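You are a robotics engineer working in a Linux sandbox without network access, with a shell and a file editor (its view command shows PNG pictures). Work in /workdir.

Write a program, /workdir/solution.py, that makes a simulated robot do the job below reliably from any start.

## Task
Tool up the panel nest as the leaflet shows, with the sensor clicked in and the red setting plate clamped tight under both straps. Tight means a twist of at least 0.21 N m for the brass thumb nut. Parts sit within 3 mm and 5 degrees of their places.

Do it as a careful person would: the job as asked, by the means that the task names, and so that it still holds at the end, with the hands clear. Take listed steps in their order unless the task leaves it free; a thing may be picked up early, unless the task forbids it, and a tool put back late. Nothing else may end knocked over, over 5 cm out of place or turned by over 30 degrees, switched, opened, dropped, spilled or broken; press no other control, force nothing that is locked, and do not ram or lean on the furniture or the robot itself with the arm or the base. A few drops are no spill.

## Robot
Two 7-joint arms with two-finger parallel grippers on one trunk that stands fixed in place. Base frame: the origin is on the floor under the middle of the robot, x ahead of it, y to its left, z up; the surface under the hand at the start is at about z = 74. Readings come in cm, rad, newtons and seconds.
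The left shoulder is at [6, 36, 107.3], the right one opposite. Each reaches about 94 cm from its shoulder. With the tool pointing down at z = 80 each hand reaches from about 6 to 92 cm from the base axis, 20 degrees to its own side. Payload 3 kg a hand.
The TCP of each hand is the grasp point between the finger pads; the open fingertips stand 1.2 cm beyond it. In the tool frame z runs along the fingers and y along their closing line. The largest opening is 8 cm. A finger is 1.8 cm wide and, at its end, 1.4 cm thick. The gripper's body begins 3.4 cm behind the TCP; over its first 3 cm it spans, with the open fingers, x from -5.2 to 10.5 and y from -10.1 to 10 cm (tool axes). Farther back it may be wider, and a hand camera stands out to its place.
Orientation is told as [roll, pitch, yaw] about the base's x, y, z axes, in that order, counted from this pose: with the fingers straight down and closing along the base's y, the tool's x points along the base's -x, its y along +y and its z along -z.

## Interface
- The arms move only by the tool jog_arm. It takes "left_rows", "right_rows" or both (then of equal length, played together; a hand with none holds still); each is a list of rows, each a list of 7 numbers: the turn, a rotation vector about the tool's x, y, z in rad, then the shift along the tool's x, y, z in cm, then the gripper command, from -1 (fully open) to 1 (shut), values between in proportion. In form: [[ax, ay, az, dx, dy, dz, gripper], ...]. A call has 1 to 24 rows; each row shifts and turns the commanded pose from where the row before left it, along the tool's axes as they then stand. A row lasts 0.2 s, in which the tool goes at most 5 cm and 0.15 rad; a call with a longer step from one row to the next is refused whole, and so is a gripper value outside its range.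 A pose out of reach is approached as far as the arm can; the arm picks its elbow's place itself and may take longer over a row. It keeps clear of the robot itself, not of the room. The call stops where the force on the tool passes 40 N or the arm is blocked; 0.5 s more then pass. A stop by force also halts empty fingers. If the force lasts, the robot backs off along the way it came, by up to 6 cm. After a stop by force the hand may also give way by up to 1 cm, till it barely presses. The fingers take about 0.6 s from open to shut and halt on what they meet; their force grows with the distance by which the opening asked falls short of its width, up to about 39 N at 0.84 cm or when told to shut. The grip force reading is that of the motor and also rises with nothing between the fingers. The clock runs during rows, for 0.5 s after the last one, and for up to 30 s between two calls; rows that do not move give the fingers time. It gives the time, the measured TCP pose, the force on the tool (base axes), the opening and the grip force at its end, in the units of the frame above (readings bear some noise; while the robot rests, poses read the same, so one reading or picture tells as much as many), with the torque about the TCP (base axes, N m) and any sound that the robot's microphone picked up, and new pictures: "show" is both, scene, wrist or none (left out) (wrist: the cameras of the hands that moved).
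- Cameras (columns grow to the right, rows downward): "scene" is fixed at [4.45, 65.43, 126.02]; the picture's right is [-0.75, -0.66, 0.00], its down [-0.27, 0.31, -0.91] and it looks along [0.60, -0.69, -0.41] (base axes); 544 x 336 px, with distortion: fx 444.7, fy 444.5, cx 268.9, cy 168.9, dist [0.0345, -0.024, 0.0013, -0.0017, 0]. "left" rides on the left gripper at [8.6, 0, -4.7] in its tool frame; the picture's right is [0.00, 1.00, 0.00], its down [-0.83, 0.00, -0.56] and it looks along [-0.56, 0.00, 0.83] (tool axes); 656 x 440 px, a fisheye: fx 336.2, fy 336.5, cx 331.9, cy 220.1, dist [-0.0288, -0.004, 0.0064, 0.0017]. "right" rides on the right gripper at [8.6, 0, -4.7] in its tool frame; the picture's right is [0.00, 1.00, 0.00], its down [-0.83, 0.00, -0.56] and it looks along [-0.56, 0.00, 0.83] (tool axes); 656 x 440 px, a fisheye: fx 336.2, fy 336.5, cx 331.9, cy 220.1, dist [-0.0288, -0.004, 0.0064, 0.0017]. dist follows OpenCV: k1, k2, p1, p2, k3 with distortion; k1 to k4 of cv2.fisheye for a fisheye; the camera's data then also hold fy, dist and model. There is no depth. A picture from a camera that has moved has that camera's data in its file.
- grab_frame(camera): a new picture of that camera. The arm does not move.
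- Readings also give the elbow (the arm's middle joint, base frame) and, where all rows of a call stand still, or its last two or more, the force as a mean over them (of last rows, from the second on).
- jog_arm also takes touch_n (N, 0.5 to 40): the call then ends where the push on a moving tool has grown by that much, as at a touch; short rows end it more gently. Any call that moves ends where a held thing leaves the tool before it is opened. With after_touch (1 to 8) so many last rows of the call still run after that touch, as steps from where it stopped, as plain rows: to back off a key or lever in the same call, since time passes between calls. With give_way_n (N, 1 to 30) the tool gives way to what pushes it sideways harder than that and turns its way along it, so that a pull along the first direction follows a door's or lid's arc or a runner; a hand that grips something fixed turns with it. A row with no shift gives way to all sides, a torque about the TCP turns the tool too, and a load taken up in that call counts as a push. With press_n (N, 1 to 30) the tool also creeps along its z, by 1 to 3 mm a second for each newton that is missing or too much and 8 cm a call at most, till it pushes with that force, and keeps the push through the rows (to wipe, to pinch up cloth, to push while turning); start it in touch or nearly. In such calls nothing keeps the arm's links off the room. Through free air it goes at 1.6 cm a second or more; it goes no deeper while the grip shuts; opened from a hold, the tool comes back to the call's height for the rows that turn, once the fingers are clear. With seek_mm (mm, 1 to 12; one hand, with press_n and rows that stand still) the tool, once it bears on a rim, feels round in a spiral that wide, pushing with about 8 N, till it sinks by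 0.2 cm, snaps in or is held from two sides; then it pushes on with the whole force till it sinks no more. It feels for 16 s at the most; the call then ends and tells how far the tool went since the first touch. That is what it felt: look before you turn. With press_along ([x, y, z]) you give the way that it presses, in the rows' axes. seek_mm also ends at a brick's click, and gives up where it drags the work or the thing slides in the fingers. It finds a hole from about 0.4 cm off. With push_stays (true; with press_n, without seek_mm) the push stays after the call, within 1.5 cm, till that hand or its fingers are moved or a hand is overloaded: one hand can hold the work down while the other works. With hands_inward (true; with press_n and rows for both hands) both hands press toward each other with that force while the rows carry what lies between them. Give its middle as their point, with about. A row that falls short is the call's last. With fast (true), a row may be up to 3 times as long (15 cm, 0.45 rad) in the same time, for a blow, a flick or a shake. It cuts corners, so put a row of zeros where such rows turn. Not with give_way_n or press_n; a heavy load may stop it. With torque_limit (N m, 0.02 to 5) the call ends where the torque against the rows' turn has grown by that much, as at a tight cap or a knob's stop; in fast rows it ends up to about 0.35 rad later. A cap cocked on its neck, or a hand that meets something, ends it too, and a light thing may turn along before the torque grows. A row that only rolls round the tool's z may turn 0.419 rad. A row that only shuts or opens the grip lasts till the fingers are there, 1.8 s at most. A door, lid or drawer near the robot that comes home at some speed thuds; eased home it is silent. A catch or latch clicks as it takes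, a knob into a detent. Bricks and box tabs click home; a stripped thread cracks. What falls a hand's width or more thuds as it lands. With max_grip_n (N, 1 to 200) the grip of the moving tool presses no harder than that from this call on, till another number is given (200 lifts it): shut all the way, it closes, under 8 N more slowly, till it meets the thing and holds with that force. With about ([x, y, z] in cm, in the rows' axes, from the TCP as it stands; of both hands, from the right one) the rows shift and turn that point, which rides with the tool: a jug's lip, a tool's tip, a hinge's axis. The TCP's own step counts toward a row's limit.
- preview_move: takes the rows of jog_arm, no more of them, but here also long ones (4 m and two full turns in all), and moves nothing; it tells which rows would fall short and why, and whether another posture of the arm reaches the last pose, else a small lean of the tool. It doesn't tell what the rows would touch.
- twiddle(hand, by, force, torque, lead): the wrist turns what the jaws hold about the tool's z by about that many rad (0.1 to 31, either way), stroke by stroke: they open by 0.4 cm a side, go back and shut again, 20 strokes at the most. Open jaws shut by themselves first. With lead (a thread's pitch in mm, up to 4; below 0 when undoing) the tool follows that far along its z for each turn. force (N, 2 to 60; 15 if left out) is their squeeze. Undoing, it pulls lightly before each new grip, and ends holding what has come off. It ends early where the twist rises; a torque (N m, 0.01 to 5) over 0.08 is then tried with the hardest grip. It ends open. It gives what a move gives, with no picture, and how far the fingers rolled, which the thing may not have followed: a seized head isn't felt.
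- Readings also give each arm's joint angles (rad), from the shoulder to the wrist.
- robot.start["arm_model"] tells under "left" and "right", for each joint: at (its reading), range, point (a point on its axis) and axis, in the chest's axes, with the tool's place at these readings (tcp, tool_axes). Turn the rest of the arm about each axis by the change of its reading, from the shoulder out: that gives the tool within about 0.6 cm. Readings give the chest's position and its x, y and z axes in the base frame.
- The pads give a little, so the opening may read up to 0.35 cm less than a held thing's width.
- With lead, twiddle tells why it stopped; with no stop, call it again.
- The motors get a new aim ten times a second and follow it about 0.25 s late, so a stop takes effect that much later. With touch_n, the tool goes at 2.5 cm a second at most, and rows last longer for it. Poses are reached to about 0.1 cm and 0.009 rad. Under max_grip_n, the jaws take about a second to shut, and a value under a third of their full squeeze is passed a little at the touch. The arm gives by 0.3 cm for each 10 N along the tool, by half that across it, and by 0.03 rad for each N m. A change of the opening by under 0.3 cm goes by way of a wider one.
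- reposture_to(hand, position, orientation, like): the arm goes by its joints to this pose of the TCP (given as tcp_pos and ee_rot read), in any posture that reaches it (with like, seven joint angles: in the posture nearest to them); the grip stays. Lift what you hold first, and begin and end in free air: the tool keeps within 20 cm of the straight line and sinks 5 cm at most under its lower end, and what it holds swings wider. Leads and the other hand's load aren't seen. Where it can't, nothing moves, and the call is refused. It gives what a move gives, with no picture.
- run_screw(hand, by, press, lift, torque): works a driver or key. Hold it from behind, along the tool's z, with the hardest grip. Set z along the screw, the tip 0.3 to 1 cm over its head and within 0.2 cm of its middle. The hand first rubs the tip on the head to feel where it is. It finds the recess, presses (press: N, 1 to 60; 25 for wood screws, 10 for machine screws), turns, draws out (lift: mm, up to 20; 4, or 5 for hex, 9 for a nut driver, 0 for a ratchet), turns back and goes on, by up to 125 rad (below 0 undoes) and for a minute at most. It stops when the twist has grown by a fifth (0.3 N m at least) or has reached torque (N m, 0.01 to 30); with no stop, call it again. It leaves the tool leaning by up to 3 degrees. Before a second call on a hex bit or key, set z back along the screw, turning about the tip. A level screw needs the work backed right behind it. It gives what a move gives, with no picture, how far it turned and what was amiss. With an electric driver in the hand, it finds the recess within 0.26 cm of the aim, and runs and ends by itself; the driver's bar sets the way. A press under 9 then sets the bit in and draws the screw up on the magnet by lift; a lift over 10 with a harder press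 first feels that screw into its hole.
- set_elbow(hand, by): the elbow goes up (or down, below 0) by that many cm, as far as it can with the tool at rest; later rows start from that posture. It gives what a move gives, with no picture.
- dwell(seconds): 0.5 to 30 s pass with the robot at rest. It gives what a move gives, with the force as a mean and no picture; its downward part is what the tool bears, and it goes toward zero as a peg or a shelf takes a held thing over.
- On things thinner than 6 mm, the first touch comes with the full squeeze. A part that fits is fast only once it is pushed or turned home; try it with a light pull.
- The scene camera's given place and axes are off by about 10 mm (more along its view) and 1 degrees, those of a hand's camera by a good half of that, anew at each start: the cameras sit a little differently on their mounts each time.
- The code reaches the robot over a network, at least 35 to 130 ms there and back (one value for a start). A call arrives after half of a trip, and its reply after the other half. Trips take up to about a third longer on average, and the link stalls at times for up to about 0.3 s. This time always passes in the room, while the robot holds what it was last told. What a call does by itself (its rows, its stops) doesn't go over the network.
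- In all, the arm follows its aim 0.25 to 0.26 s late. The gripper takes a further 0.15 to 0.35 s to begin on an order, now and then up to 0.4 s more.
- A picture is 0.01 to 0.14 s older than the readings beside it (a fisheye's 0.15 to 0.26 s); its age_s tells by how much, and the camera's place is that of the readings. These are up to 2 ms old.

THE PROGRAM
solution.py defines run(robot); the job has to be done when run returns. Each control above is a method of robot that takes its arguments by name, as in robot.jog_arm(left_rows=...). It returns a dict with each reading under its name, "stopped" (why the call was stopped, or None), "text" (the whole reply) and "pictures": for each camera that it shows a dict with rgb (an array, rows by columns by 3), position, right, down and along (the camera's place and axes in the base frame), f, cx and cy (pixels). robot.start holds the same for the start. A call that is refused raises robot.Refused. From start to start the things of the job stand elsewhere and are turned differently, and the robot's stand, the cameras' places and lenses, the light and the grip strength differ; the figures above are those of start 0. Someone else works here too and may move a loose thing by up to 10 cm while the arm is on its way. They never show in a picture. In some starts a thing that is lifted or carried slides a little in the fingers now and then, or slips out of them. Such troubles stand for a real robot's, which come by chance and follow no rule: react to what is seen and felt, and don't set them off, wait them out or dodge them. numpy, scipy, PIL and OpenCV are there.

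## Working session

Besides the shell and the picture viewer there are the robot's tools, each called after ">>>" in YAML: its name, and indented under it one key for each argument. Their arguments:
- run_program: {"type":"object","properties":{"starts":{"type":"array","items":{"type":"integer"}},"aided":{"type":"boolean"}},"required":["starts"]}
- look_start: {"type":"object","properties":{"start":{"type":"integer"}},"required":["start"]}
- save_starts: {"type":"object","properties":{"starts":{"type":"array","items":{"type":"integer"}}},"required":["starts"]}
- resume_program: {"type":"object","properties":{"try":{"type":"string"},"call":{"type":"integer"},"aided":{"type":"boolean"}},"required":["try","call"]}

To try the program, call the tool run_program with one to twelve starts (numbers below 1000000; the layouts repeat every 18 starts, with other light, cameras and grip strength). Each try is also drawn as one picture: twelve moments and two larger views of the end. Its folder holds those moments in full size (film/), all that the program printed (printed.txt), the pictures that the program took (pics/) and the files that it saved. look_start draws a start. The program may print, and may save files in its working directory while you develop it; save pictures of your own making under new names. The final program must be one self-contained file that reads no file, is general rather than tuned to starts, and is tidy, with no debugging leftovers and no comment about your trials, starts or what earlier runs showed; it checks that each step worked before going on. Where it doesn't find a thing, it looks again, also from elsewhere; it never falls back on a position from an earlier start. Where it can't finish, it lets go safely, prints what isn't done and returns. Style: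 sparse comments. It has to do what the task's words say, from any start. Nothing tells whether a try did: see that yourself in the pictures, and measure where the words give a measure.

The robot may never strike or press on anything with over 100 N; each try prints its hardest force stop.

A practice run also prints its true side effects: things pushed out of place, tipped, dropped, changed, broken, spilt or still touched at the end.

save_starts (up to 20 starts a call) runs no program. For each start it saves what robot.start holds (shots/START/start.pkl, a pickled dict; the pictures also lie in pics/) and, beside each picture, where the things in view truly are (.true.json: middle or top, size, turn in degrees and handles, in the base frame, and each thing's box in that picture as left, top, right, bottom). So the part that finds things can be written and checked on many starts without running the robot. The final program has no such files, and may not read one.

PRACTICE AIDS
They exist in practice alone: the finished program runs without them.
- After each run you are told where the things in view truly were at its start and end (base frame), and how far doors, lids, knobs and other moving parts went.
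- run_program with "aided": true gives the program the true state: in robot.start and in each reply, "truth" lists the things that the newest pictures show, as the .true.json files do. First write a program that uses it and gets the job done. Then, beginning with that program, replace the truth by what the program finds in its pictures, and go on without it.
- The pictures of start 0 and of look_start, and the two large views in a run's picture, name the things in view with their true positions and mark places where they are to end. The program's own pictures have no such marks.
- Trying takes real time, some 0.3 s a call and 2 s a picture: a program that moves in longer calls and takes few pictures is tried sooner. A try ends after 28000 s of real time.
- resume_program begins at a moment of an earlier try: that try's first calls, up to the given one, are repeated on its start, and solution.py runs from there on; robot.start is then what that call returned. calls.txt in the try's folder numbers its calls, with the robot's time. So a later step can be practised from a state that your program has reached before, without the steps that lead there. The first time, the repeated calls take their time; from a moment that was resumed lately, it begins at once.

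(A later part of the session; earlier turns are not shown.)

```bash
cd /workdir && cat src/g_grip.py src/h_crew.py
```

```text
# ---------------------------------------------------------------- ways to hold a part

def all_round(z, width, cost=0.0):
    return [((0, 0, z), across, width, cost) for across in circle(1, 0, n=24)[:12]]


# the point between the pads, the closing direction, the width there, and how unwelcome the grip is
GRIPS = {
    SENSOR: all_round(0.5, 1.6) + all_round(-0.5, 1.0),
    SHOE: all_round(0.6, 1.7) + all_round(-0.55, 0.8),
    LOCATOR: [((-0.3, -0.3, 1), unit(X - Y), 4.2, 0.2), ((-0.3, 0.6, 1), X, 3.0, 0), ((0.6, -0.3, 1), Y, 3.0, 0),
              ((0.6, -1.25, 1), X, 1.2, 0), ((-1.25, 0.6, 1), Y, 1.2, 0), ((0.6, 0.6, 1), Z, 2.0, 0.1)],
    PLATE: all_round(2.4, 2.5),
    RISER: all_round(1.5, 2.0),
    STRAP: [((x, 0, 0.5), Y, 2.0, 0.2 * abs(x - 1.4)) for x in (-0.4, 0.5, 1.4, 2.5, 3.6)]
    + [((1.6, 0, 0.5), X, 6.0, 0.6)],
    NUT: all_round(1.2, 2.8),
}
PAD, PAD_SIZE, TIP_GAP = 0.34, 0.87, 0.18  # the pads' middle along the tool, their half size, room at their tips
OPENINGS = (1.2, 0.0), (0.6, 0.4)  # how much wider than a part the fingers open, and how unwelcome that is


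@dataclass
class Grasp:
    T: np.ndarray  # the tool in the part's frame
    width: float
    opening: float


def grasps(thing, ground=None):
    """(cost, grasp) for each way to take the part: from above where it lies on a ground, else by its top."""
    up = Z if ground is None else thing.T[2, :3]
    spin = turn(Z * np.arctan2(up[1], up[0])) if thing.kind.round else np.eye(3)
    for (at, across, width, cost), side in product(GRIPS[thing.kind], (1, -1)):
        y = side * spin @ across
        if abs(y @ up) > 0.42:
            continue
        for pitch in np.arange(1 if ground is None else 32) * PI / 16:
            z = turn(y * pitch) @ (-Z if abs(y[2]) < 0.5 else X)
            axes, lean = np.c_[cross(y, z), y, z], angle(z, -up)
            if lean > 1.05:
                continue
            for raised in (0,) if ground is None else (0, 0.6, 1.1, 1.6, 2.1):
                pad = free = pad_above(np.array(at, float), axes, width, np.sign(at[2]) * Z, TIP_GAP)
                if ground is not None:
                    pad = pad_above(free, axes, width, up, ground + TIP_GAP + 0.1 + raised - thing.T[2, 3])
                off_middle = abs((pad - at) @ axes).max()
                if off_middle < 0.87 and not (raised and np.allclose(pad, free)):
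                    awkward = cost + 0.5 * lean + 0.3 * abs(np.sin(2 * pitch)) + 0.3 * off_middle + 0.3 * raised
                    for more, dearer in OPENINGS:
                        yield awkward + dearer, Grasp(pose(axes, pad - PAD * z), width, width + more)


def pad_above(pad, axes, width, normal, height):
    """The pads' middle, moved in their own plane until the fingertips stay above a plane."""
    share = normal @ axes
    depth = abs(share) @ (PAD_SIZE, width / 2 + 2, PAD_SIZE)
    flat = normal - share[1] * axes[:, 1]
    return pad + max(0, height + depth - normal @ pad) * flat / max(0.25, flat @ flat)


def alike_poses(kind, T):
    """The poses that are as good as T for such a part."""
    count = 24 if kind.round else 2 if kind is PLATE else 1
    return [T @ pose(turn(Z * 2 * PI * n / count)) for n in range(count)]


def upward(T):
    """The steepest way up along which the fingers keep their distance from what is between them."""
    return unit(Z - T[2, 1] * T[:3, 1])


def cheapest(options, surcharge, most=1500):
    """Of (cost, item) pairs, the one whose cost with the item's surcharge is about the least."""
    best = np.inf, None
    for cost, item in sorted(options, key=lambda option: option[0])[:most]:
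        if cost > best[0] - 0.15:
            break
        best = min(best, (cost + surcharge(item), item), key=lambda option: option[0])
    return best


# ---------------------------------------------------------------- moving and looking about the bench

class Crew:
    """Both arms, with what they have seen of the bench."""

    def __init__(self, robot):
        self.arms = left, right = Arm(robot, "left"), Arm(robot, "right")
        left.partner, right.partner = right, left
        self.bench = None

    def arms_for(self, point):
        """Both arms; first the one on the point's side, or near the middle the one that is at work."""
        return sorted(self.arms, key=lambda arm: 30 * arm.resting - arm.outward * point[1])

    def strain(self, arm, T, opening, room=0.0):
        """How awkward it is to bring the hand down to that pose; infinite where it cannot be done."""
        tips, gap = apply(T, jaws(round(opening, 1)).skin), self.bench.gap
        if gap(tips, horizon=0.2 + room) < 0.06 + room:
            return np.inf
        body = gap(apply(T, HAND.skin), horizon=1.3 + room) - room
        if body < 0.3:
            return np.inf
        passing = gap(tips + np.outer((0.5, 1.4, 2.5), upward(T))[:, None], horizon=0.6)
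        joints = arm.posture(T) if passing > 0.06 else None
        if joints is None or gap(arm.bulk(joints)[:7], horizon=7) < 6.5:
            return np.inf
        return ramp(passing, 0.5, 0.05) + 0.5 * ramp(body, 1.2, 0.3) + 0.6 * ramp(arm.slack(joints), 0.4, 0.12)

    def passable(self, arm, corners, laps):
        """Whether the arm can go through these poses, clear of everything."""
        points = [HAND.skin, jaws(round(arm.opening, 1)).skin]
        points = np.vstack(points + ([apply(arm.held.T, arm.held.kind.skin)] if arm.held else []))
        beside = arm.partner.bulk(arm.partner.joints)
        joints = arm.joints
        for A, B in zip([arm.T] + corners, corners):
            across, spin = norm((B - A)[:2, 3]), norm(turn_of(inv(A) @ B))
            clearance = 0.05 if across < 0.5 and spin < 0.05 else 1.0
            floor = self.bench.level + (4.0 if across > 5 else 0.0)
            for T in way(A, B, 1.6, laps * (spin > 0.05)):
                swept = apply(T, points)
                if swept[:, 2].min() < floor or self.bench.gap(swept, horizon=1.1) < clearance:
                    return False
            passed = arm.follow(joints, way(A, B, 4.8, laps * (spin > 0.05)))
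            if passed is None or arm.slack(passed) < min(0.05, arm.slack(arm.joints) - 0.02):
                return False
            for joints in passed:
                bulk = arm.bulk(joints)
                if norm(bulk[:, None] - beside).min() < 13 or self.bench.gap(bulk[:7], horizon=7) < 6:
                    return False
        return True

    def travel(self, arm, T):
        """Goes to the pose: straight if the way is free, else up, across and down."""
        routes = [[T]]
        for height in self.bench.level + np.array([7, 9, 11, 14, 19, 28]):
            routes.append([shifted(P, Z * max(0, height - P[2, 3])) for P in (arm.T, T)] + [T])
        for (A, B, _), yaw in product(routes[4:], (0, -PI / 2, PI / 2)):
            routes.append([A, tool_pose((46, arm.outward * 22, self.bench.level + 24), yaw), B, T])
        for route, laps in product(routes, (0, 1)):
            corners = [B for A, B in zip([arm.T] + route, route) if not np.allclose(A, B)]
            if self.passable(arm, corners, laps):
                for corner in corners:
                    arm.move(corner, laps=laps * (norm(turn_of(inv(arm.T) @ corner)) > 0.05))
                return
        raise Trouble(f"no free way for the {arm.side} arm")

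    def park(self, arm):
        if not arm.resting:
            self.travel(arm, arm.rest)
            posture = arm.posture(arm.rest)
            if abs(arm.joints - posture).max() > 0.5:
                with suppress(Trouble):
                    arm.order("reposture_to", hand=arm.side, position=arm.rest[:3, 3].tolist(), like=posture.tolist(),
                              orientation=Rotation.from_matrix(arm.rest[:3, :3] @ DOWN).as_euler("xyz").tolist())

    def look(self, arm):
        view = arm.look()
        view.fixtures = self.bench.fixtures
        return view

    def survey(self):
        """Finds the nest and the leaflet, sets the cameras true by the nest's holes, and lists the parts."""
        views = []
        for arm in self.arms:
            arm.move(arm.rest)
        for arm in self.arms:
            for x, y in ((66, 46), (66, 14), (42, 14), (42, 50)):
                arm.move(pose(arm.rest, (x, y * arm.outward, arm.rest[2, 3])))
                views.append(arm.look())
        matches = [match_holes(find_rings(view, np.array([62, 0, 76.0]), 30, 0.1)) for view in views]
        if not any(matches):
            raise Trouble("the nest was not found")
        self.set_true(views, max(filter(None, matches), key=lambda match: len(match[0]))[2])
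        for arm in self.arms:
            for distance, yaw, pitch, sight in ((20, 1.4, -0.6, (0, 0)), (18, 0, -0.3, (0.3, 0)),
                                                (15, -0.6, 0, (0, 0)), (19, -1.4, -0.6, (0, 0)),
                                                (19, -2.6, 0.1, (-0.2, -0.2))):
                T = viewpoint(self.bench.nest[:3, 3], distance, yaw * arm.outward, pitch, sight)
                if self.strain(arm, T, arm.opening, 1.2) < np.inf:
                    with suppress(Trouble):
                        self.travel(arm, T)
                        views.append(arm.look())
            self.park(arm)
        self.set_true(views, self.bench.nest)
        self.bench.update(views, apply(self.bench.nest, (3, 0, 0)), (36, 63))

    def set_true(self, views, nest):
        self.bench = Bench(calibrate(views, self.arms, nest))
        self.bench.find_leaflet(views[:8])

    def close_views(self, arm, point, distance=16):
        """Two pictures of a place, from different sides."""
        self.park(arm.partner)
        around = point + circle(0.8, -0.5, n=5)
        screens = [thing for thing in self.bench.things() if norm(thing.middle - point) > 1.2]
        views = []

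        def drawback(T):
            eye = apply(T, CAMERA_MOUNT[:3, 3])
            hidden = sum((thing.entry(eye, around - eye) < 0.98).mean() for thing in in_line(screens, eye, point, 1))
            alike = sum(ramp(angle(eye - point, view.eye - point), 0.7, 0.2) for view in views)
            return 1.5 * hidden + 2 * alike + self.strain(arm, T, arm.opening, 1.2)

        for sight in ((0.45, -0.3), (-0.45, -0.05)):
            _, T = cheapest([(0.25 * abs(spin) + abs(pitch) + 0.1 * more,
                              viewpoint(point, distance + more, yaw_of(arm.T) + spin, pitch, sight))
                             for spin, pitch, more in product(np.arange(-3, 3.1, 0.5), (0, -0.35, 0.3), (0, 7))],
                            drawback)
            if T is None:
                raise Trouble(f"the {arm.side} hand cannot look there")
            self.travel(arm, T)
            views.append(self.look(arm))
        return views

    def inspect(self, point, span=8, distance=16):
        """Looks closely at a place and brings the parts there up to date."""
        first, second = self.arms_for(point)
        try:
            views = self.close_views(first, point, distance)
        except Trouble:
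            views = self.close_views(second, point, distance)
        self.bench.update(views, point, (span, span))
        return views
```

```bash
cd /workdir && cat src/i_hands.py src/j_job.py dev/z_debug.py
```

```text
# ---------------------------------------------------------------- handling the parts

# how far above its seat a part can first touch something
MOUTH = {SENSOR: 1.0, SHOE: 1.1, LOCATOR: 1.0, PLATE: 0.8, RISER: 4.6, STRAP: 2.5, NUT: 0.7}

# ways to put a part back on the bench: its side that goes down, the tilt from which it still settles so, the cost
LANDINGS = {
    SENSOR: [(-Z, 0.0, 0.0), (Z, 0.3, 1.0)],
    SHOE: [(-Z, 0.0, 0.0), (Z, 0.3, 1.0)],
    LOCATOR: [(unit([0.17, 0.17, -0.97]), 0.38, 0.0), (X, 0.5, 1.5), (Y, 0.5, 1.5)],
    PLATE: [(-Z, 0.0, 0.0)],
    RISER: [(-Z, 0.4, 0.0), (Z, 0.4, 0.0)],
    STRAP: [(-Z, 0.5, 0.0)],
    NUT: [(-Z, 0.25, 0.0)],
}


class Hands(Crew):
    """Plans and carries out the single handling steps."""

    def __init__(self, robot):
        super().__init__(robot)
        self.dice, self.setbacks = np.random.default_rng(0), 0

    def effort(self, arm, T):
        """A small cost for turning the hand; after setbacks also chance, so that other ways get their turn."""
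        return 0.04 * abs(wrap(yaw_of(T) - yaw_of(arm.T))) + 0.25 * max(0, self.setbacks - 1) * self.dice.random()

    def taking(self, arm, thing, sequel):
        """The best grasp on a loose part, given the cost of what is to follow: (cost, grasp)."""
        def surcharge(grasp):
            strain = self.strain(arm, thing.T @ grasp.T, grasp.opening)
            if np.isinf(strain):
                return strain
            shape = (grasp.T[2] if thing.kind.round else grasp.T).round(2).tobytes()
            if shape not in known:
                known[shape] = sequel(arm, thing.kind, grasp)[0]
            return strain + known[shape]

        known = {}
        return cheapest([(cost + self.effort(arm, thing.T @ grasp.T), grasp)
                         for cost, grasp in grasps(thing, self.bench.ground(thing.middle))], surcharge)

    def seating(self, arm, kind, grasp):
        """The best way to seat a part held like that: (cost, (place, its pose there, opening to let go))."""
        options = []
        for place, (more, dearer) in product(self.bench.wanted, OPENINGS):
            for T in alike_poses(kind, place.T):
                lean = norm(lean_of(T @ grasp.T))
                if lean < 1.0:
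                    options.append((0.5 * lean + dearer + self.effort(arm, T @ grasp.T), (place, T, grasp.width + more)))
        return cheapest(options, lambda way: self.strain(arm, shifted(way[1] @ grasp.T, 0.1 * Z), way[2]))

    def laying(self, arm, kind, grasp):
        """The best pose in which to put a part held like that on a free spot: (cost, pose)."""
        spot, options = self.bench.free_spot(arm.outward, kind.radius), []
        for down, tolerance, cost in LANDINGS[kind] + [(grasp.T[:3, 2], 0.0, 3.0)]:
            towards = swing(down, grasp.T[:3, 2])
            for tilt, yaw in product({0, tolerance / 2, tolerance}, np.arange(12) * PI / 6):
                R = turn(Z * yaw) @ turn(swing(turn(unit(towards) * tilt) @ down, -Z))
                T = kind.resting(R, spot, self.bench.level + 0.1)
                lean = norm(lean_of(T @ grasp.T))
                if lean < 1.1:
                    options.append((cost + tilt + 0.5 * lean + self.effort(arm, T @ grasp.T), T))
        return cheapest(options, lambda T: self.strain(arm, T @ grasp.T, grasp.width + 1.6))

    def passing(self, giver, kind, grasp):
        """The best way to pass a part held like that to the other hand: (cost, (its pose, the other's grasp))."""
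        def surcharge(option):
            T, second = option
            return self.strain(giver, T @ grasp.T, grasp.width, 1.0) + \
                self.strain(giver.partner, T @ second.T, second.opening, 1.0)

        in_the_way = Thing(jaws(grasp.width), grasp.T), Thing(jaws(grasp.width + 1.2), grasp.T), Thing(HAND, grasp.T)
        options = []
        for cost, second in grasps(Thing(kind, pose())):
            points = apply(second.T, np.vstack([jaws(second.width).skin, jaws(second.opening).skin, HAND.skin]))
            gaps = [thing.gap(points) for thing in in_the_way]
            if second.opening < second.width + 1 or second.T[2, 3] < 1.2 or min(gaps) < 0.15 or gaps[2] < 0.6:
                continue
            R = turn(swing(second.T[:3, 2] - grasp.T[:3, 2], giver.outward * Y))
            for roll in np.arange(12) * PI / 6:
                T = pose(turn(Y * roll) @ R, (42, 0, self.bench.level + 13))
                lean = max(norm(lean_of(T @ grasp.T)), norm(lean_of(T @ second.T)))
                if lean < 1.7:
                    options.append((cost + 0.3 * lean + 0.3 * ramp(gaps[2], 1.5, 0.6), (T, second)))
        return cheapest(options, surcharge)

    def pick(self, arm, thing, grasp, views):
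        self.park(arm.partner)
        T = thing.T @ grasp.T
        rise = upward(T)
        clear = apply(thing.T, thing.kind.corners)[:, 2].max() - apply(T, jaws(1.0).corners)[:, 2].min()
        self.travel(arm, shifted(T, (clear + 2.2) * rise))
        arm.set_opening(grasp.opening)
        arm.move(shifted(T, (clear + 0.7) * rise), 1.0)
        view, others = self.look(arm), self.bench.things([thing])
        fit = refine(thing, views + [view], others, (0.15, 0.12), LEVEL_MOVES[:2 if thing.kind.round else 3])
        check = refine(fit, [view], others, (0.15, 0.1, 0.07), LEVEL_MOVES)
        if check.score < 0.3 or norm(check.middle - fit.middle) > 0.35:
            raise Lost(f"the {thing.kind.name} is no longer where it was", thing.middle)
        T = fit.T @ grasp.T
        arm.settle(shifted(T, (clear + 0.2) * rise))
        self.close_on(arm, thing.kind, T, grasp)
        self.bench.loose.remove(thing)
        arm.move(shifted(arm.T, 4 * Z), 1.0)
        self.see_held(arm)

    def close_on(self, arm, kind, T, grasp):
        """Goes the last bit to the part, feeling for obstacles, and shuts the fingers on it."""
        nearly = shifted(T, 0.4 * unit((arm.T - T)[:3, 3]))
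        if (arm.move(nearly, 0.25, touch_n=5) or arm.move(T, 0.1, touch_n=4)) and norm((arm.T - T)[:3, 3]) > 0.3:
            raise Trouble(f"the fingers met something on their way to the {kind.name}")
        arm.set_opening(0)
        if not grasp.width - 0.4 < arm.opening < grasp.width + 0.2:
            raise Trouble(f"the fingers did not get hold of the {kind.name}")
        miss = inv(arm.T) @ T
        arm.held = Thing(kind, pose(turn(Y * turn_of(miss)), miss[:3, 3] * (1, 0, 1)) @ inv(grasp.T))

    def see_held(self, arm, more_views=()):
        """Looks whether the part has slid or turned in the fingers, and by how much."""
        views, load = [self.look(arm), *more_views], arm.load
        others = self.bench.things() + [Thing(jaws(round(arm.opening + 0.1, 1)), arm.T)] * len(more_views)
        y = arm.T[:3, 1]
        down = -upward(arm.T) if abs(y[2]) < 0.9 else arm.T[:3, 2]
        freedoms = [np.r_[down, 0, 0, 0], np.r_[cross(y, load.middle - apply(arm.T, 0.7 * Z)), y],
                    np.r_[cross(y, down), 0, 0, 0]] + [np.r_[0, 0, 0, load.T[:3, 2]]] * (load.kind in (LOCATOR, PLATE))
        fit = Thing(load.kind, load.T, agreement(load, views, others))
        starts = [(1, 0, 0), (2, 0, 0), (4, 0, 0), *product((2, 4), (0, 0.4), (0, -0.25, 0.25, -0.5, 0.5))]
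        for count, slide, pitch in starts:
            if fit.score < 0.8 - 0.2 * bool(slide or pitch):
                guess = Thing(load.kind, shifted(turned(load.T, pitch * y, load.middle), slide * down))
                guess = refine(guess, views, others, (0.3, 0.2, 0.15, 0.1, 0.07), freedoms[:count])
                if guess.score > max(0.35, fit.score + 0.05 * count):
                    fit = guess
        arm.held = Thing(load.kind, inv(arm.T) @ fit.T, fit.score)

    def planned(self, plan, arm):
        """What the plan makes of the part as it now sits in the fingers."""
        _, choice = plan(arm, arm.held.kind, Grasp(inv(arm.held.T), round(arm.opening + 0.1, 1), arm.opening))
        if choice is None:
            raise Trouble(f"the {arm.held.kind.name} sits badly in the fingers")
        return choice

    def let_go(self, arm, opening, away):
        arm.held = None
        arm.set_opening(opening)
        arm.move(shifted(arm.T, away), 1.0)

    def put_down(self, arm):
        goal = self.planned(self.laying, arm)
        self.travel(arm, shifted(goal, 4.5 * Z) @ inv(arm.held.T))
        self.see_held(arm)
        T = goal @ inv(arm.held.T)
        arm.move(shifted(T, 0.7 * Z), 0.5, touch_n=4)
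        arm.move(shifted(T, -0.3 * Z), 0.08, touch_n=2)
        self.bench.loose.append(arm.load)
        self.let_go(arm, arm.opening + 1.7, 4 * upward(arm.T))

    def hand_over(self, giver):
        taker, kind = giver.partner, giver.held.kind
        meeting, grasp = self.planned(self.passing, giver)
        self.travel(giver, meeting @ inv(giver.held.T))
        self.travel(taker, meeting @ grasp.T @ pose(p=-11 * Z))
        try:
            taker.set_opening(grasp.opening)
            self.see_held(giver)
            taker.move(giver.load.T @ grasp.T @ pose(p=-3 * Z), 2.5)
            self.see_held(giver, [self.look(taker)])
            taker.settle(giver.load.T @ grasp.T @ pose(p=-2.1 * Z))
            self.close_on(taker, kind, giver.load.T @ grasp.T, grasp)
            self.let_go(giver, giver.opening + 1.2, -6 * giver.T[:3, 2])
        finally:
            if not taker.held:
                taker.set_opening(grasp.opening)
            taker.move(meeting @ grasp.T @ pose(p=-11 * Z), 2.5)
        self.park(giver)
        self.see_held(taker)

    def seat(self, arm):
        """Puts the held part into one of the wanted places, lets go and looks whether it is there."""
        kind = arm.held.kind
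        place, goal, opening = self.planned(self.seating, arm)

        def above(height):
            return shifted(goal, height * Z) @ inv(arm.held.T)

        def short():
            return arm.load.T[2, 3] - goal[2, 3]

        self.travel(arm, above(MOUTH[kind] + 2.2))
        for _ in range(3):
            arm.move(above(MOUTH[kind] + 0.9), 1.0)
            self.see_held(arm)
            arm.settle(above(MOUTH[kind] + 0.3))
            arm.heard = ""
            if not arm.move(above(MOUTH[kind] - 0.4), 0.1, touch_n=3):
                arm.move(above(-0.25), 0.12, touch_n=4)
            if short() > 0.15:
                arm.press(8, seek_mm=4)
            if short() < max(0.3, MOUTH[kind] - 0.6):
                break
        else:
            raise Trouble(f"the {kind.name} did not go in")
        if kind is SENSOR and "snap" not in arm.heard:
            arm.press(16)
        self.let_go(arm, opening, 4 * Z)
        self.bench.check_place(place, [self.look(arm)])
        if place in self.bench.wanted:
            raise Lost(f"the {kind.name} was not seen in its place", place.middle)


# ---------------------------------------------------------------- the job

NUT_START, NUT_SEAT, LEAD = 3.9, 3.1, 1.25  # a nut's height on the first thread and on the strap; the pitch in mm
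TIGHT, TWIST = 0.21, 0.29  # the least twist of a tight nut, and the twist aimed at (N m)


class Job(Hands):
    def __init__(self, robot):
        super().__init__(robot)
        self.to_search = []

    def places(self, kind):
        def at(x, y, z=0.0, quarters=0):
            return Thing(kind, self.bench.nest @ pose(turn(Z * quarters * PI / 2), (x, y, z)))

        corners = (1, 1), (-1, 1), (-1, -1), (1, -1)
        return {SENSOR: [at(0, 0)],
                SHOE: [at(2.0 * a, 3.4 * b) for a, b in corners],
                LOCATOR: [at(4.525 * a, 6.025 * b, 0, n) for n, (a, b) in enumerate(corners)],
                PLATE: [at(0, 0, 1.2)],
                RISER: [at(0, side * STUD_AT) for side in (1, -1)],
                STRAP: [at(0, side * STUD_AT, 2.1, -side) for side in (1, -1)],
                NUT: [at(0, side * STUD_AT, NUT_START) for side in (1, -1)]}[kind]

    def plan_search(self, where=None):
        """Lists where to look for a missing part: round where it was lost, then all over the bench."""
        places = apply(self.bench.nest, list(product((-27, -13, 1, 15), np.arange(-56, 57, 16), (-1,))))
        places += self.dice.uniform(-3, 3, 3) * (1, 1, 0)
        centre = self.bench.nest[:3, 3] if where is None else np.r_[where[:2], self.bench.ground(where) + 1]
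        self.to_search = [(place, 16, 20) for place in sorted(places, key=lambda place: norm(place - centre))]
        if where is not None:
            self.to_search[:0] = (centre, 12, 16), (centre, 25, 25)

    def loose(self, kind):
        return [thing for thing in self.bench.loose if thing.kind is kind]

    def advance(self, kind):
        """Brings one part of that kind into its place, or at least nearer to that."""
        for arm in self.arms:
            if arm.held:
                return self.seat(arm) if arm.held.kind is kind else self.put_down(arm)
        while self.to_search and len(self.loose(kind)) < len(self.bench.wanted):
            with suppress(Trouble):
                self.inspect(*self.to_search.pop(0))
        if not self.bench.wanted:
            return
        if not self.loose(kind):
            self.plan_search()
            raise Trouble(f"no loose {kind.name} was found")
        middle = min((thing.middle for thing in self.loose(kind)),
                     key=lambda p: norm(p - self.bench.nest[:3, 3]) + 30 * (self.setbacks > 2) * self.dice.random())
        views = self.inspect(middle)
        thing = min(self.loose(kind), key=lambda thing: norm(thing.middle - middle), default=None)
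        if thing is None or norm(thing.middle - middle) > 3.5:
            raise Lost(f"the {kind.name} is no longer where it was", middle)
        self.handle(thing, views)

    def handle(self, thing, views):
        best = np.inf, None, None, None
        for (extra, sequel), (rank, arm) in product(((0, self.seating), (1.2, self.passing), (2, self.laying)),
                                                    enumerate(self.arms_for(thing.middle))):
            if extra + 0.8 * rank + 0.5 < best[0]:
                cost, grasp = self.taking(arm, thing, sequel)
                best = min(best, (extra + cost, arm, grasp, sequel), key=lambda plan: plan[0])
        _, arm, grasp, sequel = best
        if grasp is None:
            return self.make_room(thing, views)
        self.pick(arm, thing, grasp, views)
        if sequel == self.laying:
            return self.put_down(arm)
        if sequel == self.passing:
            self.hand_over(arm)
            arm = arm.partner
        self.seat(arm)

    def make_room(self, thing, views):
        """Moves a neighbour away from a part that the fingers cannot get at."""
        for other in sorted(self.bench.loose, key=lambda other: norm(other.middle - thing.middle))[1:]:
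            if other.gap(thing.middle[None], 6) < 5:
                for arm in self.arms_for(other.middle):
                    _, grasp = self.taking(arm, other, self.laying)
                    if grasp:
                        self.pick(arm, other, grasp, views)
                        return self.put_down(arm)
        raise Trouble(f"the fingers cannot get at the {thing.kind.name}")

    def recover(self):
        """Gets both hands clear, and puts back on the bench what they hold."""
        for arm in self.arms:
            with suppress(Trouble):
                if not arm.held and arm.grip == 1:
                    arm.set_opening(arm.opening + 1.0)
                if arm.T[2, 3] < self.bench.level + 10:
                    arm.move(shifted(arm.T, 5 * (Z if arm.held else upward(arm.T))), 1.0)
        for arm in self.arms:
            if arm.held:
                with suppress(Trouble):
                    self.park(arm.partner)
                    self.put_down(arm)

    def persist(self, step, done, tries):
        self.setbacks = 0
        for _ in range(tries):
            if done():
                return
            try:
                step()
                self.setbacks = 0
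            except Trouble as trouble:
                print("Setback:", trouble)
                self.setbacks += 1
                self.recover()
                if isinstance(trouble, Lost):
                    self.plan_search(trouble.where)
        if not done():
            raise Trouble("too many setbacks")

    def fill(self, kind):
        self.bench.wanted = self.places(kind)
        self.plan_search()
        self.persist(lambda: self.advance(kind), lambda: not self.bench.wanted, 10 + 5 * len(self.bench.wanted))
        self.bench.due.remove(kind)

    def reach_down(self, point, opening, yaws=np.arange(12) * PI / 6):
        """Brings a hand, pointing straight down, over the point; gives it with its pose at the point."""
        for arm in self.arms_for(point):
            poses = [tool_pose(point, yaw) for yaw in yaws]
            _, T = cheapest([(self.effort(arm, T), T) for T in poses], lambda T: self.strain(arm, T, opening)
                            + self.strain(arm, shifted(T @ pose(turn(Z)), 3 * Z), opening))
            if T is not None:
                self.park(arm.partner)
                self.travel(arm, shifted(T, 3.5 * Z))
                arm.set_opening(opening)
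                arm.settle(shifted(T, 2 * Z))
                return arm, T
        raise Trouble("no hand can get there")

    def click_sensor(self):
        arm, T = self.reach_down(apply(self.bench.nest, 2.2 * Z), 0.0)
        arm.move(shifted(T, -0.2 * Z), 0.12, touch_n=4)
        arm.press(16)
        home = "snap" in arm.heard or abs(arm.T[2, 3] - T[2, 3]) < 0.08
        arm.move(shifted(T, 4 * Z), 1.0)
        if not home:
            raise Trouble("the sensor did not click in")

    def over_nut(self, nut):
        arm, T = self.reach_down(apply(nut.T, 1.7 * Z), 4.2)
        if arm.move(T, 0.25, touch_n=5):
            raise Trouble("the fingers met something beside the thumb nut")
        return arm

    def run_down(self, nut):
        """Turns a nut down onto its strap; gives it as it then stands."""
        arm = self.over_nut(nut)
        for _ in range(7):
            reply = arm.order("twiddle", hand=arm.side, by=15.5, force=15, torque=0.08, lead=LEAD)
            seen = self.bench.at_place(Thing(NUT, pose(nut.T, (*nut.T[:2, 3], self.bench.nest[2, 3] + NUT_SEAT))), [self.look(arm)])
            print("nut", seen.T[2, 3] - self.bench.nest[2, 3], seen.score)
            if reply["stopped"]:
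                break
        self.bench.placed.remove(nut)
        nut = Thing(NUT, pose(nut.T, (*nut.T[:2, 3], self.bench.nest[2, 3] + NUT_SEAT)))
        self.bench.placed.append(nut)
        self.let_go(arm, 4.2, 4 * Z)
        return nut

    def tighten(self, nut):
        arm = self.over_nut(nut)
        arm.set_opening(0)
        for _ in range(14):
            arm.jog([(0, 0, 0.06, 0, 0, 0)] + [np.zeros(6)] * 3)
        arm.wait(10)
        self.let_go(arm, 4.2, 4 * Z)

    def run(self):
        self.survey()
        for kind in KINDS:
            self.fill(kind)
            if kind is SENSOR and not any("snap" in arm.heard for arm in self.arms):
                self.click_sensor()
        for nut in [self.run_down(nut) for nut in self.bench.placed[-2:]]:
            self.tighten(nut)
        for arm in self.arms:
            self.park(arm)


def run(robot):
    try:
        Job(robot).run()
    except Trouble as trouble:
        print("Not done:", trouble)


# ---- development only
import pickle as _pk, time as _tm, builtins as _bi, traceback as _tb
np.set_printoptions(precision=2, suppress=True, linewidth=200)
_LOG = []
def _log(*a):
    _LOG.append(' '.join(str(x) for x in a))
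def print(*a):
    _log('##', *a); _bi.print(_REC.n if _REC else '', *[str(x)[:110] for x in a])
_REC = None
class _Rec:
    def __init__(s, robot): s.r, s.start, s.Refused, s.calls, s.n = robot, robot.start, robot.Refused, [], 0
    def __getattr__(s, name):
        def f(**kw):
            s.n += 1
            try: rep = getattr(s.r, name)(**kw)
            except s.Refused as e:
                s.calls.append((name, kw, str(e))); _log(s.n, name, 'REFUSED', e); raise
            s.calls.append((name, kw, _strip(rep)))
            side = kw.get('hand') or ('left' if 'left_rows' in kw else 'right')
            rows = kw.get(side + '_rows')
            opts = {k: (np.round(v, 2).tolist() if isinstance(v, (list, float)) else v) for k, v in kw.items() if not k.endswith('_rows') and k not in ('hand', 'press_along')}
            extra = [l for l in rep['text'].split('\n') if not l.startswith(('left_', 'right_', 'time_s', 'chest', 'truth')) and 'pics/' not in l and 'joints allow' not in l and l.strip()]
            g = lambda k: np.array(rep.get(f'{side}_{k}', 0))
            _log(s.n, '%.0fs' % rep.get('time_s', 0), side[0].upper(), name if name != 'jog_arm' else '%dr' % len(rows), opts or '', g('tcp_pos'), g('ee_rot'), 'F', g('force').round(0), 'Mz', g('moment').ravel()[-1], 'o', g('opening'), '|'.join(extra)[:700])
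            return rep
        return f
def _strip(rep):
    rep = dict(rep); rep['pictures'] = {k: {a: b for a, b in p.items() if a != 'rgb'} for k, p in (rep.get('pictures') or {}).items()}
    return rep
def _brief(x):
    if isinstance(x, Thing): return f'{x.kind.name}{x.middle} t{np.degrees(x.tilt):.0f} s{x.score:.2f}'
    if isinstance(x, Arm): return x.side
    if isinstance(x, Kind): return x.name
    if isinstance(x, Grasp): return f'G(p{x.T[:3,3]} y{x.T[:3,1]} z{x.T[:3,2]} w{x.width} o{x.opening:.1f})'
    if isinstance(x, View): return 'v'
    if isinstance(x, np.ndarray): return str(x[:3, 3] if x.shape == (4, 4) else x)
    if isinstance(x, (list, tuple)): return '(' + ','.join(map(_brief, x[:4])) + ')'
    if isinstance(x, float): return '%.2f' % x
    return 'f' if callable(x) else str(x)
def _trace(cls, name):
    f = getattr(cls, name)
    def g(self, *a, **k):
        _log('>', name, *map(_brief, a)); t = _tm.process_time()
        before = a[0].held if name == 'see_held' else None
        r = f(self, *a, **k); t = _tm.process_time() - t
        if before:
            h = a[0].held; _log('  held moved', h.middle - before.middle, np.degrees(turn_of(h.T @ inv(before.T))).round(1), 'mid', h.middle, 'score %.2f' % h.score)
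        elif r is not None or t > 5: _log('<', name, _brief(r), '%.0fs' % t)
        return r
    setattr(cls, name, g)
for _n in 'survey inspect search taking pick see_held seat let_go hand_over put_down tighten verify recover fetch press_home straighten check standing'.split():
    if hasattr(Job, _n): _trace(Job, _n)
_run = run
def run(robot):
    global _REC
    _REC = _Rec(robot)
    try: _run(_REC)
    except Exception:
        _log(_tb.format_exc()); raise
    finally:
        if not getattr(robot, 'is_replay', False) is True:
            open('log.txt', 'w').write('\n'.join(_LOG) + '\n')
            _pk.dump((_strip(robot.start), _REC.calls), open('rec.pkl', 'wb'))
```

```bash
cd /workdir && cat dev/t4.py dev/load.py dev/ed.py dev/lg dev/pp.py dev/rp.py dev/mv.py; ls runs shots | head -80
```

```text
exec(open('dev/load.py').read()); sys.path.insert(0,'/workdir')
from truth import truth
class R: pass
def thing_of(t):
    k=NAMES[t['name']]; tilt=np.radians(t['tilt'])
    rests=sorted(k.rests,key=lambda d:abs(angle(d,-Z)-tilt)+abs(centre(Thing(k,k.resting(turn(swing(d,-Z)),np.zeros(3),74)))[2]-t['centre'][2]))
    Rm=turn(swing(rests[0],-Z)); Rm=turn(Z*(np.radians(t['yaw']+90*(k is PLATE))-heading(Rm)))@Rm
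    T=k.resting(Rm,np.zeros(3),74); return Thing(k,shifted(T,(t['centre']-centre(Thing(k,T)))*[1,1,0]))
class Stop(Exception): pass
def dry(J):
    B=J.bench; out=[]
    def pick(arm,thing,grasp,views):
        out.append(' | %s %s l%.0f w%.1f s%.1f'%(thing.kind.name[-4:],arm.side[0],np.degrees(norm(lean_of(thing.T@grasp.T))),grasp.width,J.strain(arm,thing.T@grasp.T,grasp.opening)))
        B.loose.remove(thing); arm.held=Thing(thing.kind,inv(grasp.T)); arm.opening=grasp.width-.1
    def put_down(arm):
        T=J.planned(J.laying,arm); k=arm.held.kind; down=min(apply(pose(T),k.rests[:5]),key=lambda d:d[2])
        t=Thing(k,k.resting(turn(swing(down,-Z))@T[:3,:3],T[:3,3],B.level)); B.loose.append(t); arm.held=None; out.append(' LAY t%.0f'%np.degrees(t.tilt))
    def hand_over(arm):
        T,g=J.planned(J.passing,arm); arm.partner.held=Thing(arm.held.kind,inv(g.T)); arm.partner.opening=g.width-.1; arm.held=None; out.append(' PASS l%.0f'%np.degrees(norm(lean_of(T@g.T))))
    def seat(arm):
        p,T,o=J.planned(J.seating,arm); B.wanted.remove(p); B.placed.append(p); out.append(' >l%.0f s%.1f'%(np.degrees(norm(lean_of(T@inv(arm.held.T)))),J.strain(arm,shifted(T@inv(arm.held.T),.1*Z),o))); arm.held=None
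    J.pick,J.put_down,J.hand_over,J.seat=pick,put_down,hand_over,seat
    for kind in KINDS:
        B.wanted=J.places(kind)
        for _ in range(9):
            if not J.loose(kind): break
            thing=min(J.loose(kind),key=lambda t:norm(t.middle-B.nest[:3,3])); t0=time.time(); n=len(out)
            try: J.handle(thing,[])
            except Trouble as e: out.append(f' | FAIL {e} {thing.middle-B.nest[:3,3]} t{np.degrees(thing.tilt):.0f}'); B.loose.remove(thing)
            txt=''.join(out[n:]); 
            if time.time()-t0>8: out.append(' %.0fs'%(time.time()-t0))
            elif not any(w in txt for w in ('LAY','PASS','FAIL',' s1','s0.9','s0.8','l4','l5')): del out[n:]
    return ''.join(out)
if __name__=='__main__':
  for s in map(int,sys.argv[1:]):
    D=load(s); r=R(); r.start=pickle.load(open(f'shots/{s}/start.pkl','rb'))
    J=Job(r); J.bench=B=Bench(D['nest']); B.find_leaflet(D['views'][:8])
    B.update(D['views'],apply(B.nest,[3,0,0]),(36,63))
    print('==',s,len(B.loose),dry(J))
import pickle, glob, sys, time
for f in sorted(glob.glob('/workdir/src/[a-y]_*.py')): exec(compile(open(f).read(), f, 'exec'))
np.set_printoptions(precision=3, suppress=True, linewidth=200)
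class FA:
    def __init__(s, side, mount): s.side, s.mount = side, mount
def mkview(d, arms):
    a = arms[d['side']]; a.T, a.opening = d['tool'], d['opening']
    v = View(a, d['pic']); v.truth = d.get('truth'); return v
def load(s):
    D = pickle.load(open(f'/workdir/runs/007_start{s}/data.pkl', 'rb'))
    arms = {k: FA(k, m) for k, m in D['mounts'].items()}
    D['views'] = [mkview(d, arms) for d in D['views']]
    D['close'] = [(t, [mkview(d, arms) for d in vs]) for t, vs in D['close']]
    D['arms'] = arms
    return D
STARTS = [0, 4, 8, 11, 13, 14, 15, 16]
def save(rows, f='/workdir/pics/a.png'):
    R = []
    for r in rows:
        h = max(i.shape[0] for i in r); R.append(np.hstack([cv2.copyMakeBorder(np.ascontiguousarray(i), 0, h - i.shape[0], 0, 3, 0) for i in r]))
    w = max(i.shape[1] for i in R); cv2.imwrite(f, np.vstack([cv2.copyMakeBorder(i, 0, 3, 0, w - i.shape[1], 0) for i in R])[..., ::-1])
NAMES={'gloss sensor':SENSOR,'lifter shoe':SHOE,'corner locator':LOCATOR,'setting plate':PLATE,'clamp riser':RISER,'strap clamp':STRAP,'brass thumb nut':NUT}
def centre(t):
    c=t.kind.corners; return apply(t.T,(c.min(0)+c.max(0))/2)
def draw(t,v,others=(),size=None,sc=3,at=None,text=None):
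    u=v.project(t.middle if at is None else at); size=size or int(2.6*t.kind.radius*v.focal[0]/norm(t.middle-v.eye))+6
    if sc>20: sc=sc/size
    M=np.array([[sc,0,-(u[0]-size/2)*sc],[0,sc,-(u[1]-size/2)*sc]])
    im=cv2.warpAffine(v.rgb,M,(int(round(size*sc)),int(round(size*sc))),flags=cv2.INTER_CUBIC)
    _,sorts,px,_=contour(t,v,others)
    for s,p in zip(sorts,px@M[:,:2].T+M[:,2]):
        cv2.circle(im,(int(round(p[0])),int(round(p[1]))),1,[(255,0,0),(0,255,0),(255,0,255)][s],-1)
    cv2.putText(im,text or '%.2f'%agreement(t,[v],others),(2,12),0,.45,(255,255,0),1)
    return im
def fixtures(N):
    return [Thing(NEST,N),Thing(RACKS,N)]+[Thing(STUD,N@pose(p=(0,s*STUD_AT,0))) for s in (1,-1)]
KN={k.name:k for k in KINDS}
def looks(run):
    out=pickle.load(open(f'/workdir/runs/{run}/looks.pkl','rb'))
    for o in out:
        d=o['view']; o['view']=v=mkview(d,{d['side']:FA(d['side'],d['mount'])})
        o['B']=B=Bench(o['nest']); B.fixtures.append(Thing(LEAFLET,o['leaflet'])); v.fixtures=B.fixtures
        B.loose=[Thing(KN[n],T) for n,T in o['loose']]; B.placed=[Thing(KN[n],T) for n,T in o['placed']]
        if o['held']: o['held']=Thing(KN[o['held'][0]],o['held'][1])
    return out
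def ed(name, *pairs):
    import glob
    p = glob.glob(f'/workdir/src/{name}*.py')[0] if '/' not in name else name
    s = open(p).read()
    for a, b in zip(pairs[::2], pairs[1::2]):
        assert s.count(a) == 1, (s.count(a), a)
        s = s.replace(a, b)
    open(p, 'w').write(s)
#!/bin/sh
# lg RUNDIR FROM TO
awk -v a=$2 -v b=$3 '/^[0-9]/{n=$1} n>=a&&n<=b' /workdir/runs/$1/log.txt | sed -E "s/(left|right) joints allow[^]]*\]\|?//; s/ \((left|right) hand\)//; s/stops so far[^|]*\|?//; s/it sank and bears again, or is held from two sid.*/SANK/; s/; the commanded pose is now.*//; s/the force on the tool changed by as much as was asked.*/TOUCH/; s/; the commanded pose now.*//; s/\{'show': 'wrist'\}/LOOK/; s/\[ +/[/g; s/ +/ /g; s/\. / /g; s/\.\]/]/g; s/-0([] ])/0\1/g; s/the (left|right) tool went since the first touch/went/"
import sys; sys.path.insert(0,'/workdir/dev')
from rp import *
# pp.py [crop] run:a-b,c ...
args=sys.argv[1:]; crop=args[0]=='crop'; args=args[crop:]
ims=[]
for a in args:
    r,cs=a.split(':'); calls=record(r)[1]
    for c in cs.split(','):
        lo,hi=(c.split('-')*2)[:2]
        for n in range(int(lo),min(int(hi),len(calls))+1):
            for p in (calls[n-1][2]['pictures'].values() if isinstance(calls[n-1][2],dict) else ()):
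                im=cv2.imread(p['file'])
                im=cv2.resize(im[230:440,210:455],None,fx=1.3,fy=1.3,interpolation=cv2.INTER_CUBIC) if crop else cv2.resize(im,None,fx=.75,fy=.75,interpolation=cv2.INTER_AREA)
                ims.append(cv2.putText(im,f'{r[9:]}:{n}',(5,15),0,.5,(0,255,255)))
k=min(len(ims),4 if crop else 3)
while len(ims)%k: ims.append(ims[0]*0)
cv2.imwrite('/workdir/pics/a.png',np.vstack([np.hstack(ims[i:i+k]) for i in range(0,len(ims),k)]))
import pickle, glob, cv2, numpy as np, re
class End(BaseException): pass
def record(run):
    start, calls = pickle.load(open(f'/workdir/runs/{run}/rec.pkl', 'rb'))
    files = sorted((f for f in glob.glob(f'/workdir/runs/{run}/pics/*.png') if '/000_' not in f), key=lambda f: int(f.split('/')[-1].split('_')[0]))
    k = 0
    for name, kw, rep in calls:
        if isinstance(rep, dict):
            for cam, p in rep['pictures'].items():
                p['file'] = files[k] if k < len(files) else None; k += 1
    return start, calls
class Replay:
    is_replay = True
    class Refused(Exception): pass
    def __init__(s, run, upto=10**9):
        s.start, s.calls = record(run); s.n = 0; s.upto = upto
    def __getattr__(s, name):
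        def f(**kw):
            if s.n >= min(s.upto, len(s.calls)): raise End()
            nm, kw0, rep = s.calls[s.n]; s.n += 1
            if nm != name or set(kw) != set(kw0): print('DIVERGED at', s.n, nm, name, set(kw), set(kw0)); raise End()
            if isinstance(rep, str): raise s.Refused(rep)
            rep = dict(rep); rep['pictures'] = {c: dict(p, rgb=cv2.imread(p['file'])[..., ::-1]) for c, p in rep['pictures'].items()}
            return rep
        return f
def program(run):
    ns = {'__name__': 'rp'}; exec(compile(open(f'/workdir/runs/{run}/solution.py').read(), 'sol', 'exec'), ns); return ns
def pack(v): return dict(side=v.arm.side, mount=v.arm.mount, tool=v.tool, opening=v.opening, pic=dict(rgb=v.rgb, f=v.focal[0], fy=v.focal[1], cx=v.middle[0], cy=v.middle[1], dist=v.lens[3::-1]))
import sys; sys.path.insert(0,'/workdir/dev')
from rp import *
for run in sys.argv[1:]:
    st,calls=record(run); known=[]; out=[]
    for n,(nm,kw,rep) in enumerate(calls,1):
        if not isinstance(rep,dict) or not rep['pictures']: continue
        for q in rep.get('truth') or []:
            c=np.array(q['centre'])
            if not any(k[0]==q['name'] and np.linalg.norm(k[1]-c)<.35 for k in known):
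                known.append((q['name'],c))
                d=min(np.linalg.norm(c-rep[s+'_tcp_pos']) for s in ('left','right'))
                if n>30 and d>2.6 and c[2]<75.9: out.append(f"{n} {q['name'][-7:]} {q['centre']} t{q['tilt']}")
    print(run,' | '.join(out))
runs:
002_start15
003_start0
004_start0
005_start0
006_start0
006_start1
006_start2
007_start0
007_start11
007_start13
007_start14
007_start15
007_start16
007_start4
007_start8
008_start0
008_start1
008_start2
008_start3

shots:
0
1
10
11
12
13
14
15
16
17
2
3
4
5
6
7
8
9
```

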